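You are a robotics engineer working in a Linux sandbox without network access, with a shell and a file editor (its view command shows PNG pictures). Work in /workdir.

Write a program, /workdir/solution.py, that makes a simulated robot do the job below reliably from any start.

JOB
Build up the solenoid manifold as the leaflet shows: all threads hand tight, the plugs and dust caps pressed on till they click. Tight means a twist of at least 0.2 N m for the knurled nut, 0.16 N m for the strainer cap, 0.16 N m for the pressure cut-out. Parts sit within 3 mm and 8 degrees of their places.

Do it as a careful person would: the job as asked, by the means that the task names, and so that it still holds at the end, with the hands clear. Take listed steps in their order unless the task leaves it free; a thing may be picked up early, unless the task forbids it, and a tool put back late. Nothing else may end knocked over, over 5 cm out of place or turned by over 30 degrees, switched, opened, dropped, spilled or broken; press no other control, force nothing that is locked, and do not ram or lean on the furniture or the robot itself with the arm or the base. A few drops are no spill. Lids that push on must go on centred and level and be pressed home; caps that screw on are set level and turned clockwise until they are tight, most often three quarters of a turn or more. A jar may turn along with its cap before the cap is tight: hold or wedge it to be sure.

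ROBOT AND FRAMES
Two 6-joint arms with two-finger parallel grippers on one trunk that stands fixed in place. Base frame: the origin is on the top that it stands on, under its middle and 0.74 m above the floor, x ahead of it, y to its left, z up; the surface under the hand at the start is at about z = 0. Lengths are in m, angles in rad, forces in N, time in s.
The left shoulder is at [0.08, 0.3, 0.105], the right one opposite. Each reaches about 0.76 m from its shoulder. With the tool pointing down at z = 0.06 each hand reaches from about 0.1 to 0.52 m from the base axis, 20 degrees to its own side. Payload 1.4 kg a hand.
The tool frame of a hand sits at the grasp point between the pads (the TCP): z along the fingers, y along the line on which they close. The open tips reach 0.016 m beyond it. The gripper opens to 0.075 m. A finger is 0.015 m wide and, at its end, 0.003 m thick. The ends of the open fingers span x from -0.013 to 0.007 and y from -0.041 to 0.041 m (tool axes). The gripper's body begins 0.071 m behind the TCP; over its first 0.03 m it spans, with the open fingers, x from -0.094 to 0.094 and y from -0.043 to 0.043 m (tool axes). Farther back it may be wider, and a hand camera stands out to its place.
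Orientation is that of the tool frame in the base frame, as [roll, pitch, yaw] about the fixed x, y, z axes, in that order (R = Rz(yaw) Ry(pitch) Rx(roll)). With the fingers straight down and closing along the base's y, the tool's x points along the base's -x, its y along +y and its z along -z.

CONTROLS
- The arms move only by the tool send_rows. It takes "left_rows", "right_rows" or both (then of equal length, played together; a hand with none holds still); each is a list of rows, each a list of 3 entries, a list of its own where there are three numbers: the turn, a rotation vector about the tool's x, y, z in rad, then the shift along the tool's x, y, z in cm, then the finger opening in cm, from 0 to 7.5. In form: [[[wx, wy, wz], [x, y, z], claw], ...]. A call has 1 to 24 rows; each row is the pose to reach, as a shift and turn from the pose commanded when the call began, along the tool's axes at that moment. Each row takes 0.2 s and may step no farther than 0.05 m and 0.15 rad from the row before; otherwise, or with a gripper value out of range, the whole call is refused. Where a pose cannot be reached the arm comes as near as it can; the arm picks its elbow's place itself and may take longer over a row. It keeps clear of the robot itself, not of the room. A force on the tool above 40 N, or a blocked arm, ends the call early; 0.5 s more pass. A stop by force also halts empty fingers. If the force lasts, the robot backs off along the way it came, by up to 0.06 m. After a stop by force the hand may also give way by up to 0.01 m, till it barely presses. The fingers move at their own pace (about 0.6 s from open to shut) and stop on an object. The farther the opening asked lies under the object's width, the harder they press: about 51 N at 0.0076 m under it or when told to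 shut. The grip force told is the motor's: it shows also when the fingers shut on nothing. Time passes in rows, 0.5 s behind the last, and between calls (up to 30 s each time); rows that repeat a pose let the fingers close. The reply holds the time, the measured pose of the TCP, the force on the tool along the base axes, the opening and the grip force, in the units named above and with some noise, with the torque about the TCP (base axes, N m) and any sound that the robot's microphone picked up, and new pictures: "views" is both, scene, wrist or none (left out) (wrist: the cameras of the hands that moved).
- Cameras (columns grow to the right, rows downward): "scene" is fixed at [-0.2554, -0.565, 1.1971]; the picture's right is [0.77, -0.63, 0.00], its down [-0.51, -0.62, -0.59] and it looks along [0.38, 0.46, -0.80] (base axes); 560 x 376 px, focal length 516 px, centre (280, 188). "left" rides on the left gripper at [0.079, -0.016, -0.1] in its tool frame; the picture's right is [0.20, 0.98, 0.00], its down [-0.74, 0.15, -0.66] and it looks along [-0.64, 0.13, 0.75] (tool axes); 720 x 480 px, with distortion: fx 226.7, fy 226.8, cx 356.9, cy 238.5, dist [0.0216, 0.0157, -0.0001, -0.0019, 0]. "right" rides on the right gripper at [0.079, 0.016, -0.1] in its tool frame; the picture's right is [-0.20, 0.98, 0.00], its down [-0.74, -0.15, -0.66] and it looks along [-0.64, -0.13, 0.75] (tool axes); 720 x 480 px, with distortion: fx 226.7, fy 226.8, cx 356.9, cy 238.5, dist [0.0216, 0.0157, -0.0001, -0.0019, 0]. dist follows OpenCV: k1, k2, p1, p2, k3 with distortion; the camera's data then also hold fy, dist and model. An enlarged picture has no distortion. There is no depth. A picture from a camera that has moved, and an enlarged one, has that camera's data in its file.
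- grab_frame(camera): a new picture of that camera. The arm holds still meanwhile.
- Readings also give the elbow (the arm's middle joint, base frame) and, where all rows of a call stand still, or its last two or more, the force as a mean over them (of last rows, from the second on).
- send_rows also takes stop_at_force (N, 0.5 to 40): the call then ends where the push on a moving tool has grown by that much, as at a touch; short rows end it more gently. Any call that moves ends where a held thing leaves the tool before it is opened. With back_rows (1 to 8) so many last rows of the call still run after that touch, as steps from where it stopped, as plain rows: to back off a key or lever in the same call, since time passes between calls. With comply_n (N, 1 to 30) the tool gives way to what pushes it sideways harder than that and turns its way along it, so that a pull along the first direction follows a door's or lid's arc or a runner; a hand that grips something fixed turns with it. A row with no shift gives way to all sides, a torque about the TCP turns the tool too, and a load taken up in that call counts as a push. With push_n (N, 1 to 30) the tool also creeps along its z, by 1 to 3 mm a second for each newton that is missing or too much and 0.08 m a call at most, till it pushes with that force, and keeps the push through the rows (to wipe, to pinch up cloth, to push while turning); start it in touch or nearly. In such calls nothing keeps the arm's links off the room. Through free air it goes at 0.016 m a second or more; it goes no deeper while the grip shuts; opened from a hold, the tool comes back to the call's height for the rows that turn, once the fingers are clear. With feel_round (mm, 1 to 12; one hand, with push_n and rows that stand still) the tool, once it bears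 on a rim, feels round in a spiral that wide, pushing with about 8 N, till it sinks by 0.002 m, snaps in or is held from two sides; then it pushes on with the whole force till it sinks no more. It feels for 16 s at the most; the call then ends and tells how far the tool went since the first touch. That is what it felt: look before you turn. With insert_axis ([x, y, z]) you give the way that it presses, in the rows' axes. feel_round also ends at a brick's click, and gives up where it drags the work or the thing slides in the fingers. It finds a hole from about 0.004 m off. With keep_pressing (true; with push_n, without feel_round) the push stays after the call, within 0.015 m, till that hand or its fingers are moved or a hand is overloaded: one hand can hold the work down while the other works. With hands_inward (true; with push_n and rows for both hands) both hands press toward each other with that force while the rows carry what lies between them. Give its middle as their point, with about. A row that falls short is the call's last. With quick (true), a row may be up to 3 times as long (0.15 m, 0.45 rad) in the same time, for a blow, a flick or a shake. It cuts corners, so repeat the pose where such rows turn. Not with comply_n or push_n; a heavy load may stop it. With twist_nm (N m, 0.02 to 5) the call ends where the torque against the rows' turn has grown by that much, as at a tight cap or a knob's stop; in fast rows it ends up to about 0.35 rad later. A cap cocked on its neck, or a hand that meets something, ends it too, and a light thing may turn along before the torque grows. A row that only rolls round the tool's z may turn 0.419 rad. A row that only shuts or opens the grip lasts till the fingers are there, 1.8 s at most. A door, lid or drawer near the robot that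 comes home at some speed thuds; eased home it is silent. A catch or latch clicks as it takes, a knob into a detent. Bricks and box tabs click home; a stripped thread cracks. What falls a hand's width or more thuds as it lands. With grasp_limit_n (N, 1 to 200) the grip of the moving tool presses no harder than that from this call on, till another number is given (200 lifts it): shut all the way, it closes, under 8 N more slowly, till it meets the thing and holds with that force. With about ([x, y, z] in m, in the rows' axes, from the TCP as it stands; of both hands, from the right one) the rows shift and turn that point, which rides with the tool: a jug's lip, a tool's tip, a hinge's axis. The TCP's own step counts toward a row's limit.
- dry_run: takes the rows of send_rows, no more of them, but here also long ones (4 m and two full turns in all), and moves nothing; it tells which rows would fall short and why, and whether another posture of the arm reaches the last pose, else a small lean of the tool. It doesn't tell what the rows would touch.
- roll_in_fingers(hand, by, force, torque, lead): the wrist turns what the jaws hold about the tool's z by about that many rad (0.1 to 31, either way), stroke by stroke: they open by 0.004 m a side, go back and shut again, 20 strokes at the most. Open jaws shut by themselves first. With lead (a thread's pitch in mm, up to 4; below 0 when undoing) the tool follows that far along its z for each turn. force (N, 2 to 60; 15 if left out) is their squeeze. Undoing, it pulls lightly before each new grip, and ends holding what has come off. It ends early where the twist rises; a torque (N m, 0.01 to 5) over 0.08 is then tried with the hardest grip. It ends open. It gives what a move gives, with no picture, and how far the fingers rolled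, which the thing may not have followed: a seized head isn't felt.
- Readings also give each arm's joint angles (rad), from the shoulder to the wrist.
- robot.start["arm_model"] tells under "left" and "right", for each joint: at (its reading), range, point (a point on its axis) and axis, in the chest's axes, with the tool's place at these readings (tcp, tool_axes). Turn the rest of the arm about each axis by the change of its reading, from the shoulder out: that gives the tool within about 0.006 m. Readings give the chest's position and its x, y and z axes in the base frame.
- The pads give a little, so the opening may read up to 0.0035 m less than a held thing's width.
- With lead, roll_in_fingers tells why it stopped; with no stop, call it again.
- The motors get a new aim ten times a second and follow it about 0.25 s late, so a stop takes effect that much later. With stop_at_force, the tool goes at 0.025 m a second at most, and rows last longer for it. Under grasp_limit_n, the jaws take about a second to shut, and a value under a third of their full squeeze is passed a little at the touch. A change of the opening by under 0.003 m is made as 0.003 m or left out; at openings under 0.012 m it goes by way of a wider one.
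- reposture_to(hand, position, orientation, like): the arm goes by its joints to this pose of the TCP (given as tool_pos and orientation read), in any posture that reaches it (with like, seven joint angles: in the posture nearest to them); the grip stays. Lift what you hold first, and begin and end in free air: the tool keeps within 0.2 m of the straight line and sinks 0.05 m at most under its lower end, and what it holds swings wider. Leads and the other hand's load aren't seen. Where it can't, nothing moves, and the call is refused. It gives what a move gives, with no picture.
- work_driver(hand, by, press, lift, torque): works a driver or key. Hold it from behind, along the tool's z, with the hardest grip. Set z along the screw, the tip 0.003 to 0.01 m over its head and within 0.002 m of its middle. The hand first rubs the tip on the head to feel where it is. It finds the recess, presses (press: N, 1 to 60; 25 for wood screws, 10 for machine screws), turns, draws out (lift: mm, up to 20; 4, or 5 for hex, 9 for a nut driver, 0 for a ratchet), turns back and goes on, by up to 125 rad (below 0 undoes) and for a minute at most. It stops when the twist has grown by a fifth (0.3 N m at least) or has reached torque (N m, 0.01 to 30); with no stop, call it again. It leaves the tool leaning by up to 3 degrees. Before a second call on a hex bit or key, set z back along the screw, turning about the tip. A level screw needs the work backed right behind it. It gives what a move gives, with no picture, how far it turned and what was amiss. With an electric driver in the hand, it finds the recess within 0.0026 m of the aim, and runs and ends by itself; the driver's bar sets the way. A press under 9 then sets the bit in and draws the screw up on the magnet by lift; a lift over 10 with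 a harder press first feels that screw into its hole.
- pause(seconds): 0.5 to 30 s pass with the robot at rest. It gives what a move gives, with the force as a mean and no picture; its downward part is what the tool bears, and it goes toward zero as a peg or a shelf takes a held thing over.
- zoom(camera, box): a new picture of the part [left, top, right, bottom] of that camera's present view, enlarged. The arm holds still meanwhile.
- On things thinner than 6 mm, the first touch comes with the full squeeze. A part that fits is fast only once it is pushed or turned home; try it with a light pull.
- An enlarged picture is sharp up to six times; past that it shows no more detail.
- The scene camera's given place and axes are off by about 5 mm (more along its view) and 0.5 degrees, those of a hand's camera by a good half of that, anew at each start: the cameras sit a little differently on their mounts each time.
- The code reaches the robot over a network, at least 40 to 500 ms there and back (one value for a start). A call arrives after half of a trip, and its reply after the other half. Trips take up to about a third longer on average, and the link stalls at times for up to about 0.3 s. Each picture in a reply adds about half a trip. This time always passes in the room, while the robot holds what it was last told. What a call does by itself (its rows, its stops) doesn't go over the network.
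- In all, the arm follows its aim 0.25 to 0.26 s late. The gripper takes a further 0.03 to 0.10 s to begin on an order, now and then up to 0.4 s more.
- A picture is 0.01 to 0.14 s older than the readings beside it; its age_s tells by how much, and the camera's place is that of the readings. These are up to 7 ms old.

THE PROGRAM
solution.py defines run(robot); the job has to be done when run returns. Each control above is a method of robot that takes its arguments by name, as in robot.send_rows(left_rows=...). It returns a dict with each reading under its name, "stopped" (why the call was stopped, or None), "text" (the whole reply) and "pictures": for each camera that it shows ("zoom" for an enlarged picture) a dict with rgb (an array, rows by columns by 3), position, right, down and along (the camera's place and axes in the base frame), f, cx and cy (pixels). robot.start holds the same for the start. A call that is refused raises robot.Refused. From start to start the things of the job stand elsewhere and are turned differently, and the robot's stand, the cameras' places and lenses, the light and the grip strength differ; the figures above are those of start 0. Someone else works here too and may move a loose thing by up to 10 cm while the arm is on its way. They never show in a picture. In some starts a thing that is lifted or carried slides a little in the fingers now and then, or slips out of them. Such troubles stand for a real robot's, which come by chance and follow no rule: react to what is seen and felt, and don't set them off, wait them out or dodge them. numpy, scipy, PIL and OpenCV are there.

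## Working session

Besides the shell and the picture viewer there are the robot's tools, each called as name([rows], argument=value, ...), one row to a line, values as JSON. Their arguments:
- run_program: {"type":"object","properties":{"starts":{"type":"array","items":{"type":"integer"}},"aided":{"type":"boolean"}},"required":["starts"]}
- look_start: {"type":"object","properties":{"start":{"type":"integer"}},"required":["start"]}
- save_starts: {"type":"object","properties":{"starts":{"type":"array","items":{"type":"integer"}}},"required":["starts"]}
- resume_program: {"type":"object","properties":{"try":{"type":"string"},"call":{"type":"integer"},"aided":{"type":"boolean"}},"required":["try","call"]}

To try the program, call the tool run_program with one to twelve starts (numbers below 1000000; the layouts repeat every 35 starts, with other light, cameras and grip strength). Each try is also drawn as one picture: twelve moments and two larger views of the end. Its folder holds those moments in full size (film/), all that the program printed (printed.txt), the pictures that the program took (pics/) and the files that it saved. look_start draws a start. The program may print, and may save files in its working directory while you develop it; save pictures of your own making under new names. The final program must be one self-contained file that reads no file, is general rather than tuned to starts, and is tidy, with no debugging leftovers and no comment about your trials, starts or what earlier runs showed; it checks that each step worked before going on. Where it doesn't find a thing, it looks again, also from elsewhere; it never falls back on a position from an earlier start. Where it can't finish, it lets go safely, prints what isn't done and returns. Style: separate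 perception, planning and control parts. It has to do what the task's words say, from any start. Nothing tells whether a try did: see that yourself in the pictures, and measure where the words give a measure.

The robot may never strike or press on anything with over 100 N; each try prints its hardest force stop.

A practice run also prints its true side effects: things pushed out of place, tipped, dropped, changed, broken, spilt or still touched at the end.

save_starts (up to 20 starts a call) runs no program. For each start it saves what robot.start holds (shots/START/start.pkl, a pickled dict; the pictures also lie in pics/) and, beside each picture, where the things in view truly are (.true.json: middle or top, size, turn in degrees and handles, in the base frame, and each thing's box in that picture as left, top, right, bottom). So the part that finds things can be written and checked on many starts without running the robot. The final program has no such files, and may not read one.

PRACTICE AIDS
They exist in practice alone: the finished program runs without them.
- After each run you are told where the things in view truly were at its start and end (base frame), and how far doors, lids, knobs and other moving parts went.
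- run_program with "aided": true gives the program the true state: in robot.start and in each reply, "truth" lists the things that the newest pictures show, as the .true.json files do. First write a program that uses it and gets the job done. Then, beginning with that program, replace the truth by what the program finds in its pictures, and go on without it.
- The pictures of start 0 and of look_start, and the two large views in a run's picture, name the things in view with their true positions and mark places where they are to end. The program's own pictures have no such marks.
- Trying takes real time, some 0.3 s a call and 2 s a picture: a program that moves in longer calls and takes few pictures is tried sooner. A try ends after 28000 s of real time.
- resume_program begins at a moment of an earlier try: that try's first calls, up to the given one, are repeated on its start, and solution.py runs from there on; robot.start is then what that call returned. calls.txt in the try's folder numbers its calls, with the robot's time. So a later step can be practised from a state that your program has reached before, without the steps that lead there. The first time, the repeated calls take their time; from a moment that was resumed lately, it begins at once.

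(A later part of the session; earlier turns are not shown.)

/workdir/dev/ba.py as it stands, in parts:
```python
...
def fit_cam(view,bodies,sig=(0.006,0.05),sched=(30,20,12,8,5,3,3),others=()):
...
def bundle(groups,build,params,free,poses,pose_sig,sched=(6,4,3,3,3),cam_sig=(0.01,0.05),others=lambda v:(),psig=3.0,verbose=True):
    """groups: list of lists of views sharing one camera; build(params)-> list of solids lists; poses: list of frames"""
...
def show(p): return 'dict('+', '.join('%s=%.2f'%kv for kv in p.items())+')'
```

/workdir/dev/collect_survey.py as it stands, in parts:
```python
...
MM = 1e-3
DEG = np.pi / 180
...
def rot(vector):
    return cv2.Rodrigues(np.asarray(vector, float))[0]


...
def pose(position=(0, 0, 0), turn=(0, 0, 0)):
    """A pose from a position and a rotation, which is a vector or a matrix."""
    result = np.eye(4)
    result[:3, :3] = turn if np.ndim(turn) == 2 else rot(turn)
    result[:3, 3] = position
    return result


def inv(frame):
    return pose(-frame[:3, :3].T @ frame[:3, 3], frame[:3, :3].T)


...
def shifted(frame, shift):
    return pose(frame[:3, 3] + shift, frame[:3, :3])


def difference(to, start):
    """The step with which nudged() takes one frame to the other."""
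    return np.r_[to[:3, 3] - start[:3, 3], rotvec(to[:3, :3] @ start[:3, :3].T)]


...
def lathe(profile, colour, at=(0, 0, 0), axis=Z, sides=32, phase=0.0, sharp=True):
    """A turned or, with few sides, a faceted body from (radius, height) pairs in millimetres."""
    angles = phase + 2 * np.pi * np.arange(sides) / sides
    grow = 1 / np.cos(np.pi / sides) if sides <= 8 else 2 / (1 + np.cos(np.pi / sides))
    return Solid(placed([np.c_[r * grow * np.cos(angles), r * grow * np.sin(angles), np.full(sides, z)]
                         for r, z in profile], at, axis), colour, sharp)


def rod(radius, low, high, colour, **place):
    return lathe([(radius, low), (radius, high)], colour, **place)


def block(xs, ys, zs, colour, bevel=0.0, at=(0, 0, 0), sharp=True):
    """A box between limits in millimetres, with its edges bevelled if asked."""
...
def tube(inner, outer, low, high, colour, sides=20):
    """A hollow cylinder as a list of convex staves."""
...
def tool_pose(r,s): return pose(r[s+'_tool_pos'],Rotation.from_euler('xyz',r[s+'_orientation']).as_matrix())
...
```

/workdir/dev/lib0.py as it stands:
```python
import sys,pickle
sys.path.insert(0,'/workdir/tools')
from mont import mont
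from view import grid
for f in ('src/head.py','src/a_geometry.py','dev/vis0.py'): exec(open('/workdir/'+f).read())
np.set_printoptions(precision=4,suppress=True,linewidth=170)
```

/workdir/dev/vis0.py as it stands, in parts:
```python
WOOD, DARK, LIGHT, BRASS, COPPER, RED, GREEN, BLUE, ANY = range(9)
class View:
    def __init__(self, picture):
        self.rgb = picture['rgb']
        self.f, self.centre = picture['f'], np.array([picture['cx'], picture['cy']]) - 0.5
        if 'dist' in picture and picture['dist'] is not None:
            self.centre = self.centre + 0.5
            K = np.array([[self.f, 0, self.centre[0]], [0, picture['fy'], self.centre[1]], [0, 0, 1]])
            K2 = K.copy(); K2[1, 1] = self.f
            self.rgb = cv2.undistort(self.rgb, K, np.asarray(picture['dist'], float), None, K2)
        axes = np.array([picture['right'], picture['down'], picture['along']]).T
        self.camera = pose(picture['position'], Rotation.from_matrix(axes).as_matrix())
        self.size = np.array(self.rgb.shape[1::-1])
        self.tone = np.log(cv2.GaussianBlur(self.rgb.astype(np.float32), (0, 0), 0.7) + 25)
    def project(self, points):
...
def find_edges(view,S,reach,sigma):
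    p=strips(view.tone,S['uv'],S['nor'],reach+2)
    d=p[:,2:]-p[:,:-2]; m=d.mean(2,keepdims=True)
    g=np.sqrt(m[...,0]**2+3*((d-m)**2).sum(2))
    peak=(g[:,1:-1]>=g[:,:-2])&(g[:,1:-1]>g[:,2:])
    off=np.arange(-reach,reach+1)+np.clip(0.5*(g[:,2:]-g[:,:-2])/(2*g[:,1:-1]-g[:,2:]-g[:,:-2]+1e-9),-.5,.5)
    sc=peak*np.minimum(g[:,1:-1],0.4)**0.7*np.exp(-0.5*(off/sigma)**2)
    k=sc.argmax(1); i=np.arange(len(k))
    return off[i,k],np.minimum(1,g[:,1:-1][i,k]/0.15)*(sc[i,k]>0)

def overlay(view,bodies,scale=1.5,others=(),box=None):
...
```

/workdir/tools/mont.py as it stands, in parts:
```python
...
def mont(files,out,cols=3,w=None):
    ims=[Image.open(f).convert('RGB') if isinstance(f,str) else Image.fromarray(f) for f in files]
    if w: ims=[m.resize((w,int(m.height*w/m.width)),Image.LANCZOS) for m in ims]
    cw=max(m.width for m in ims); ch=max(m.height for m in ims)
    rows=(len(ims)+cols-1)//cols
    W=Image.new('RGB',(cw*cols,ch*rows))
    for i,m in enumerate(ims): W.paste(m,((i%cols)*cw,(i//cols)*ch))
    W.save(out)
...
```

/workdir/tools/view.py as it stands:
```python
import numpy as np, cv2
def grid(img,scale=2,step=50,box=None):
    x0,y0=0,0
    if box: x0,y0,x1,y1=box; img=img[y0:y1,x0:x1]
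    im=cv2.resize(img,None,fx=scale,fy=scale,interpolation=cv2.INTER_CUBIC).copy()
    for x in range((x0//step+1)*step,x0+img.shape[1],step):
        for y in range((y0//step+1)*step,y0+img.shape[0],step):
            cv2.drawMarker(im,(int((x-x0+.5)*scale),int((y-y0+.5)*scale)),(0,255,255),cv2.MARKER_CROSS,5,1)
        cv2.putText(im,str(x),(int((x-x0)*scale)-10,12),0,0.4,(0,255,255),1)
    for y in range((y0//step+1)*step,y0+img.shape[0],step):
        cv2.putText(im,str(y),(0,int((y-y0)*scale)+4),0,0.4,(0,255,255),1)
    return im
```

View /tmp/a.png

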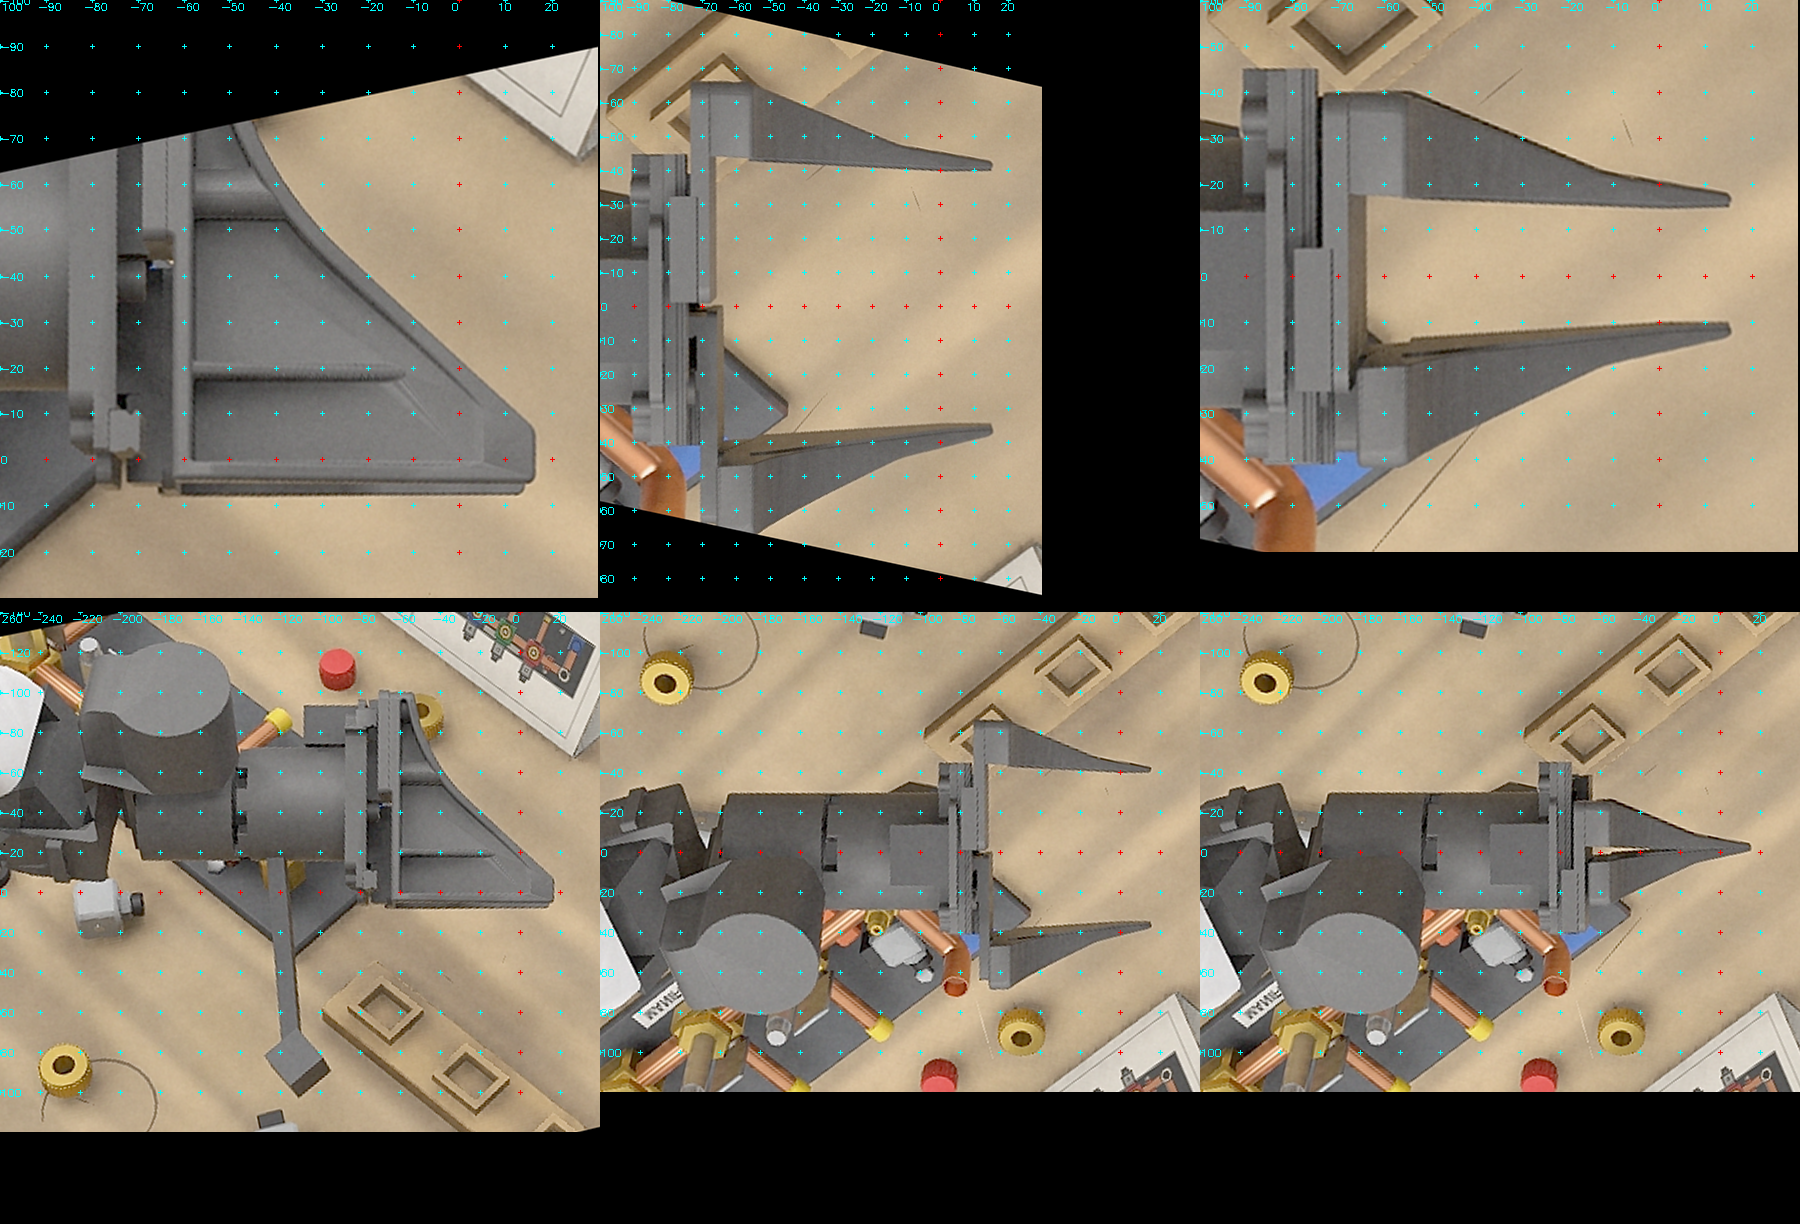

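```bash
cd /workdir
python3 - <<'EOF'
s=open('/workdir/dev/vis0.py').read()
s=s.replace("self.tone = np.log(cv2.GaussianBlur(self.rgb.astype(np.float32), (0, 0), 0.7) + 25)","self.tone = cv2.GaussianBlur(self.rgb.astype(np.float32), (0, 0), 0.7)")
s=s.replace("d=p[:,2:]-p[:,:-2]; m=","d=(p[:,2:]-p[:,:-2])/(p.mean(1,keepdims=True)+25); m=")
open('/workdir/dev/vis0.py','w').write(s)
EOF
cat > dev/parts0.py <<'EOF'
G=lambda p:type('g',(),p)
def ring(p): g=G(p);return tube(g.ri,g.ro,0,g.h,DARK)
def nut(p): g=G(p);return [lathe([(g.r0,0),(g.r,g.c0),(g.r,g.c1),(g.r1,g.h)],BRASS),rod(g.ri,g.h-1,g.h+.05,ANY)]
def scap(p): g=G(p);return [lathe([(g.r0,0),(g.r,g.c1),(g.r1,g.h)],BRASS)]
def dcap(p): g=G(p);return [lathe([(g.r0,0),(g.r,g.c1),(g.r1,g.h)],RED)]
def strainer(p): g=G(p);return [rod(g.r,0,g.c1,DARK),rod(g.r1,g.c1,g.h,LIGHT),rod(g.ri,g.h-1,g.h+.05,DARK)]
def cut(p): g=G(p);return [rod(g.rh,0,g.z1,BRASS,sides=6,phase=g.ph/57.3),lathe([(g.rs0,g.z1),(g.rs,g.z1b),(g.rs,g.z2)],LIGHT),rod(g.rr,g.z2b,g.z3,RED),lathe([(g.r,g.z3),(g.r,g.z4),(g.r1,g.z5)],LIGHT),rod(g.ri,g.z5,g.h,DARK)]
def coil(p):
    g=G(p);s=[block((-g.w,g.w),(-g.d,g.d),(0,g.h),GREEN),rod(g.ro,g.h-1,g.h+.05,LIGHT),rod(g.ri,g.h-1,g.h+.1,ANY),block((-g.lx,g.lx),(-g.d-.05,0),(g.lz0,g.lz1),LIGHT),
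     block((-g.sx,g.sx),(-g.sy,-g.d),(g.sz0,g.sz),GREEN)]
    for xs,ys in (((-g.ox,-g.ix),(-g.oy,g.oy)),((g.ix,g.ox),(-g.oy,g.oy)),((-g.ox,g.ox),(g.iy,g.oy)),((-g.ox,g.ox),(-g.oy,-g.iy))): s.append(block(xs,ys,(g.sz,g.oz),DARK,at=(0,-g.yc,0)))
    return s
def plug(p):
    g=G(p);return [block((-g.bx,g.bx),(-g.by,g.by),(0,g.z1),DARK),block((-g.w,g.w),(-g.d0,g.d1),(g.z1,g.h),LIGHT,g.bev),
       rod(g.rh,g.d0,g.y1,LIGHT,at=(0,0,g.gz),axis=-Y,sides=6,phase=g.ph/57.3),lathe([(g.rg,g.y1),(g.rg,g.y2b),(g.rg1,g.y2)],DARK,at=(0,0,g.gz),axis=-Y)]
def holder(p):
    g=G(p);s=[block((-g.L,g.L),(-g.W,g.W),(0,g.z1),WOOD)]
    for x in (-g.p,0,g.p):
        for xs,ys in (((-g.ox,-g.ix),(-g.oy,g.oy)),((g.ix,g.ox),(-g.oy,g.oy)),((-g.ox,g.ox),(g.iy,g.oy)),((-g.ox,g.ox),(-g.oy,-g.iy))): s.append(block(xs,ys,(g.z1,g.h),WOOD,at=(x,g.yc,0)))
    return s
PP=dict(ring=dict(ri=7.3,ro=11.5,h=8),nut=dict(r0=12.5,r=13.3,c0=1,c1=15,r1=12,h=16,ri=6),scap=dict(r0=17.5,r=17.7,c1=25,r1=16,h=27),dcap=dict(r0=10.5,r=10.6,c1=15,r1=9.7,h=16),
 strainer=dict(r=9.8,c1=42,r1=10,h=48,ri=8),cut=dict(rh=8,z1=10,ph=0,rs0=11,rs=12,z1b=11,z2=17,rr=12.8,z2b=17.5,z3=21.5,r=12.8,z4=43,r1=11,z5=45.3,ri=7.5,h=46),
 coil=dict(w=19,d=19,h=40,ro=12,ri=7.5,lx=15,lz0=26,lz1=34,sx=14,sy=52,sz0=0,sz=12,ox=13,oy=11,ix=10.5,iy=8.5,oz=20,yc=38),
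 plug=dict(bx=9,by=7,z1=9,w=12.5,d0=12.5,d1=12.5,h=36,bev=2,rh=7.5,y1=18,gz=22,ph=0,rg=6.5,y2b=24.5,rg1=5.8,y2=25.5),
 holder=dict(L=95,W=22,z1=14,p=64,ox=15,oy=13,ix=10.5,iy=8.5,h=21,yc=0))
def lying(c,up,local):
    z=np.array([np.cos(up),np.sin(up),0]);return z
EOF
cat > /tmp/t.py <<'EOF'
exec(open('/workdir/dev/lib0.py').read());exec(open('/workdir/dev/ba.py').read());exec(open('/workdir/dev/parts0.py').read())
d={l['name']:l for l in pickle.load(open('/workdir/runs/007_start0/log.pkl','rb')) if l['name'].split('_')[0] in('coil','cut','plugb')}
d.update({l['name']:l for l in pickle.load(open('/workdir/runs/009_start0/log.pkl','rb'))[1]})
def at(R,c,loc): return pose(np.array(c)-R@np.array(loc)*MM,R)
def h(a): return np.array([np.cos(a*DEG),np.sin(a*DEG),0])
P0=dict(ring=pose([.377,.496,0]),nut=pose([.145,.039,0]),scap=pose([.275,.642,0]),dcap=pose([.458,.095,0]),strainer=pose([.502,.408,0]),
 cut=at(np.c_[Z,np.cross(h(165),Z),h(165)],[.227,-.3,.013],[0,0,23]),coil=at(rot([0,0,174*DEG]),[.252,.263,.02],[0,-16.5,20]),
 plug=at(np.c_[np.cross(h(141),h(-129)),h(141),h(-129)],[.181,-.092,.0125],[0,-6.5,18]),holder=pose([.269,-.148,0],[0,0,-96*DEG]))
V=dict(ring=3,nut=3,scap=3,dcap=2,strainer=3,cut=4,coil=3,plug=4)
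ims=[];out={}
for n in sys.argv[1:]:
    names=['holder_%d'%k for k in range(4)]+['pocket_%d'%k for k in range(3)] if n=='holder' else ['%s_%d'%(n+'b'*(n=='plug'),k) for k in range(V[n])]
    f=globals()[n];vs=[];C0=[]
    for k in names:
        v=View(d[k]['pic']);T=tool_pose(d[k]['read'],d[k]['side'])
        if d[k]['side']=='left': v.camera=T@pose([-.002,.002,0],[-.01,0,-.06])@inv(T)@v.camera
        C0.append(v.camera.copy())
        best=(-1,)
        for dx in (0,-.004,.004):
          for dy in (0,-.004,.004):
            v.camera=shifted(C0[-1],[dx,dy,0]);q=fit_cam(v,[(f(PP[n]),P0[n])],sig=(0.003,0.01),sched=(40,25,16,10,6,4))
            if q>best[0]: best=(q,v.camera)
        v.camera=best[1];vs.append(v);print(k,round(best[0],2),end='; ')
    poses=[P0[n]];fix={'ring':['ro'],'nut':['h'],'scap':['h'],'dcap':['h'],'strainer':['h'],'cut':['h'],'coil':['w'],'plug':['w'],'holder':['L']}[n]
    sg=bundle([[v] for v in vs],lambda p:[f(p)],PP[n],[k for k in PP[n] if k not in fix],poses,[np.r_[1e-3,1e-3,1e-4,1e-3,1e-3,0.05]],sched=(14,10,8,6,4,3,3),cam_sig=(0.0007,0.004),verbose=False)
    print('\n',n,show(PP[n]));print([(difference(v.camera,c)*np.repeat([1000,57.3],3)).round(1).tolist() for v,c in zip(vs,C0)])
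    ims+=[overlay(v,[(f(PP[n]),poses[0])],1) for v in (vs[0],vs[-1 if n!='holder' else 5])]
mont(ims,'/tmp/a.png',3,640)
EOF
python3 /tmp/t.py coil plug cut holder
```

```text
coil_0 0.56; coil_1 0.64; coil_2 0.62; 
 coil dict(w=19.00, d=19.02, h=39.95, ro=12.51, ri=7.22, lx=14.12, lz0=25.93, lz1=33.32, sx=13.39, sy=51.87, sz0=0.41, sz=9.89, ox=13.33, oy=10.33, ix=11.25, iy=8.22, oz=20.87, yc=39.00)
[[-1.4, 2.9, -1.6, 0.5, -0.0, -0.0], [-0.6, 1.2, -1.9, 0.3, 0.1, -0.2], [-0.2, 2.0, -2.4, -0.1, -0.2, -0.3]]
plugb_0 0.18; plugb_1 0.14; plugb_2 0.2; plugb_3 0.17; 
 plug dict(bx=6.92, by=7.67, z1=10.06, w=12.50, d0=12.02, d1=12.92, h=37.83, bev=2.37, rh=7.56, y1=18.70, gz=22.86, ph=2.64, rg=6.60, y2b=25.74, rg1=6.45, y2=25.75)
[[-1.0, -5.0, -0.4, 0.1, -1.0, -0.2], [4.3, 1.2, 0.2, -0.5, -0.5, 1.4], [7.2, 8.1, -1.1, -1.2, -1.0, -0.0], [2.6, -2.8, -3.5, -0.8, -2.8, -0.6]]
cut_0 0.31; cut_1 0.27; cut_2 0.18; cut_3 0.29; 
 cut dict(rh=7.25, z1=10.92, ph=8.87, rs0=-2.13, rs=11.28, z1b=12.34, z2=19.18, rr=12.18, z2b=19.05, z3=23.02, r=12.19, z4=45.31, r1=9.56, z5=45.97, ri=9.78, h=46.00)
[[-5.7, -7.0, -3.5, 0.2, 0.2, 0.8], [6.0, -10.3, -6.3, -0.8, 1.1, 1.5], [-0.5, -2.7, -7.6, -0.2, -2.5, -0.5], [8.5, 3.9, -0.1, 0.2, 1.0, -0.4]]
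holder_0 0.56; holder_1 0.66; holder_2 0.67; holder_3 0.61; pocket_0 0.54; pocket_1 0.29; pocket_2 0.66; 
 holder dict(L=95.00, W=21.66, z1=12.82, p=63.66, ox=14.45, oy=13.09, ix=11.34, iy=9.58, h=20.46, yc=0.02)
[[12.2, -9.2, -4.8, -1.9, 3.1, 0.6], [11.2, -6.3, -3.4, -2.2, 0.5, 0.5], [16.7, -0.2, 1.2, -1.4, 1.7, 0.9], [-5.1, 6.2, 2.4, -1.9, -2.7, 0.8], [3.2, -6.5, -8.5, -1.7, -0.2, 0.8], [-1.6, -4.0, -11.7, -0.9, -4.5, 1.1], [-2.8, 9.3, -0.1, -1.8, -1.9, 0.9]]
```

View /tmp/a.png

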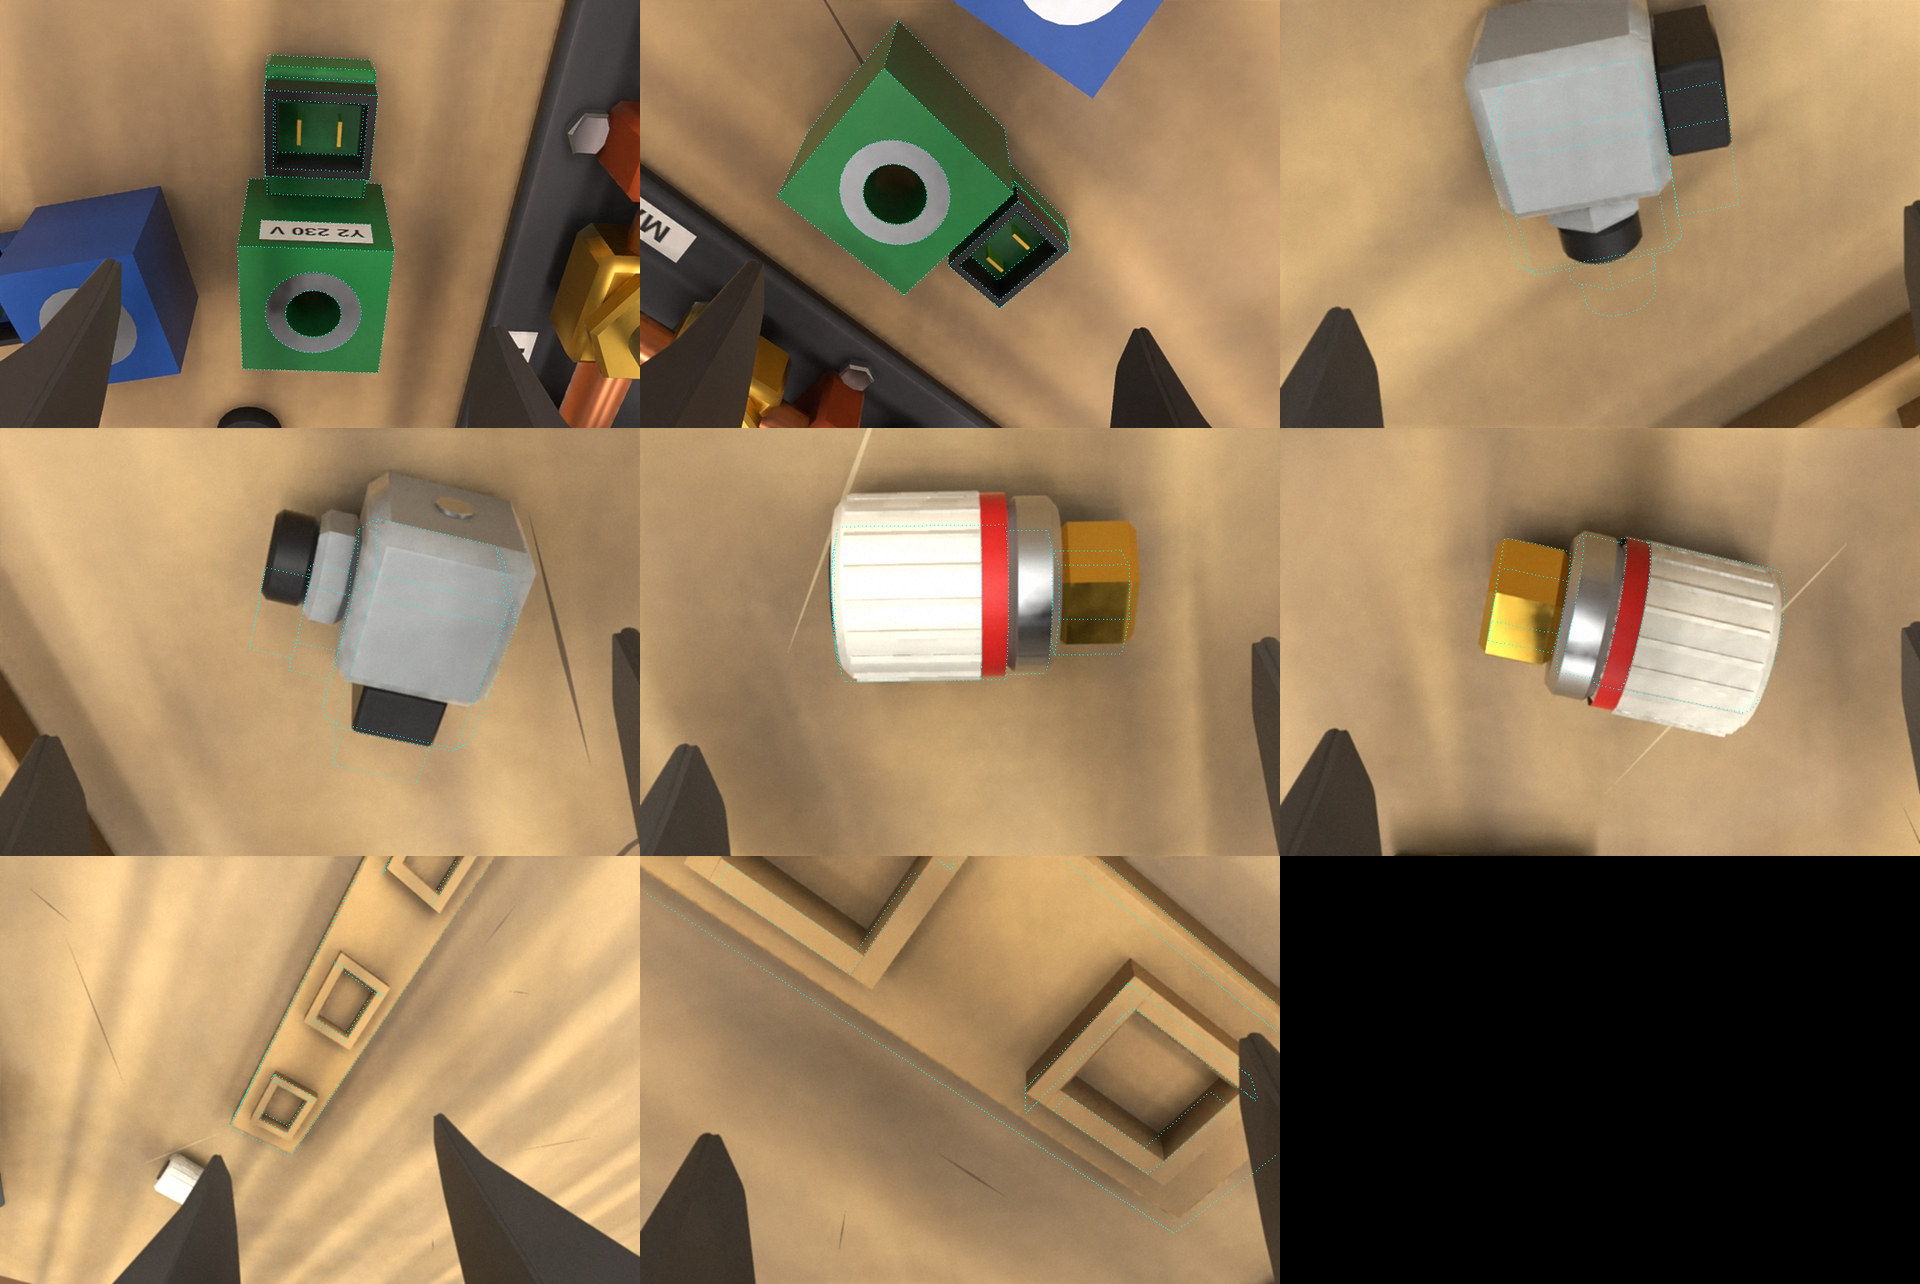

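```bash
cd /workdir && ls -la . src dev tools runs
```

```text
.:
total 56
drwxr-xr-x  9 agent agent  4096 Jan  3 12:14 .
drwxr-xr-x 22 root  root   4096 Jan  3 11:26 ..
drwxr-xr-x  2 agent agent  4096 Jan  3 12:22 dev
drwxr-xr-x  2 agent agent  4096 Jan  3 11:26 pics
drwxr-xr-x 14 agent agent  4096 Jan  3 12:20 runs
drwxr-xr-x 22 agent agent  4096 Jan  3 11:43 shots
-rw-r--r--  1 agent agent 15178 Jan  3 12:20 solution.py
drwxr-xr-x  2 agent agent  4096 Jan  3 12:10 src
drwxr-xr-x  3 agent agent  4096 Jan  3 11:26 start0
drwxr-xr-x  2 agent agent  4096 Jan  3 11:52 tools

dev:
total 72
drwxr-xr-x 2 agent agent  4096 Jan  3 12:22 .
drwxr-xr-x 9 agent agent  4096 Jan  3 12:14 ..
-rw-r--r-- 1 agent agent  4280 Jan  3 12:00 ba.py
-rw-r--r-- 1 agent agent  4146 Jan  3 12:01 ba006.pkl
-rw-r--r-- 1 agent agent 15786 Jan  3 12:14 collect_survey.py
-rw-r--r-- 1 agent agent  2370 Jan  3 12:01 common0.py
-rw-r--r-- 1 agent agent  3201 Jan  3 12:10 common1.py
-rw-r--r-- 1 agent agent  1956 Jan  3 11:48 kin0.py
-rw-r--r-- 1 agent agent   252 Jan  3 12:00 lib0.py
-rw-r--r-- 1 agent agent  2162 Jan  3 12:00 man0.py
-rw-r--r-- 1 agent agent  2432 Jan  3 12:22 parts0.py
-rw-r--r-- 1 agent agent  4930 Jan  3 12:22 vis0.py

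runs:
total 56
drwxr-xr-x 14 agent agent 4096 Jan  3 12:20 .
drwxr-xr-x  9 agent agent 4096 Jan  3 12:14 ..
drwxr-xr-x  3 agent agent 4096 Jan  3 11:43 002_start1
drwxr-xr-x  4 agent agent 4096 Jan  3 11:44 003_start0
drwxr-xr-x  4 agent agent 4096 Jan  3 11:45 004_start0
drwxr-xr-x  4 agent agent 4096 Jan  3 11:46 005_start0
drwxr-xr-x  4 agent agent 4096 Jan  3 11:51 006_start0
drwxr-xr-x  4 agent agent 4096 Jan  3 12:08 007_start0
drwxr-xr-x  4 agent agent 4096 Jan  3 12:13 008_start0
drwxr-xr-x  4 agent agent 4096 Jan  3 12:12 008_start2
drwxr-xr-x  4 agent agent 4096 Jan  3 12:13 008_start7
drwxr-xr-x  4 agent agent 4096 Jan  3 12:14 008_start9
drwxr-xr-x  4 agent agent 4096 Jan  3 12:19 009_start0
drwxr-xr-x  4 agent agent 4096 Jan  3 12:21 010_start0

src:
total 24
drwxr-xr-x 2 agent agent 4096 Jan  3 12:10 .
drwxr-xr-x 9 agent agent 4096 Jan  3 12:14 ..
-rw-r--r-- 1 agent agent 6956 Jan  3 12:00 a_geometry.py
-rw-r--r-- 1 agent agent 4080 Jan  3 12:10 c_kinematics.py
-rw-r--r-- 1 agent agent   75 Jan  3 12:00 head.py

tools:
total 16
drwxr-xr-x 2 agent agent 4096 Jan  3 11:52 .
drwxr-xr-x 9 agent agent 4096 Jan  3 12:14 ..
-rw-r--r-- 1 agent agent  573 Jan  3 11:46 mont.py
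-rw-r--r-- 1 agent agent  669 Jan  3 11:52 view.py
```

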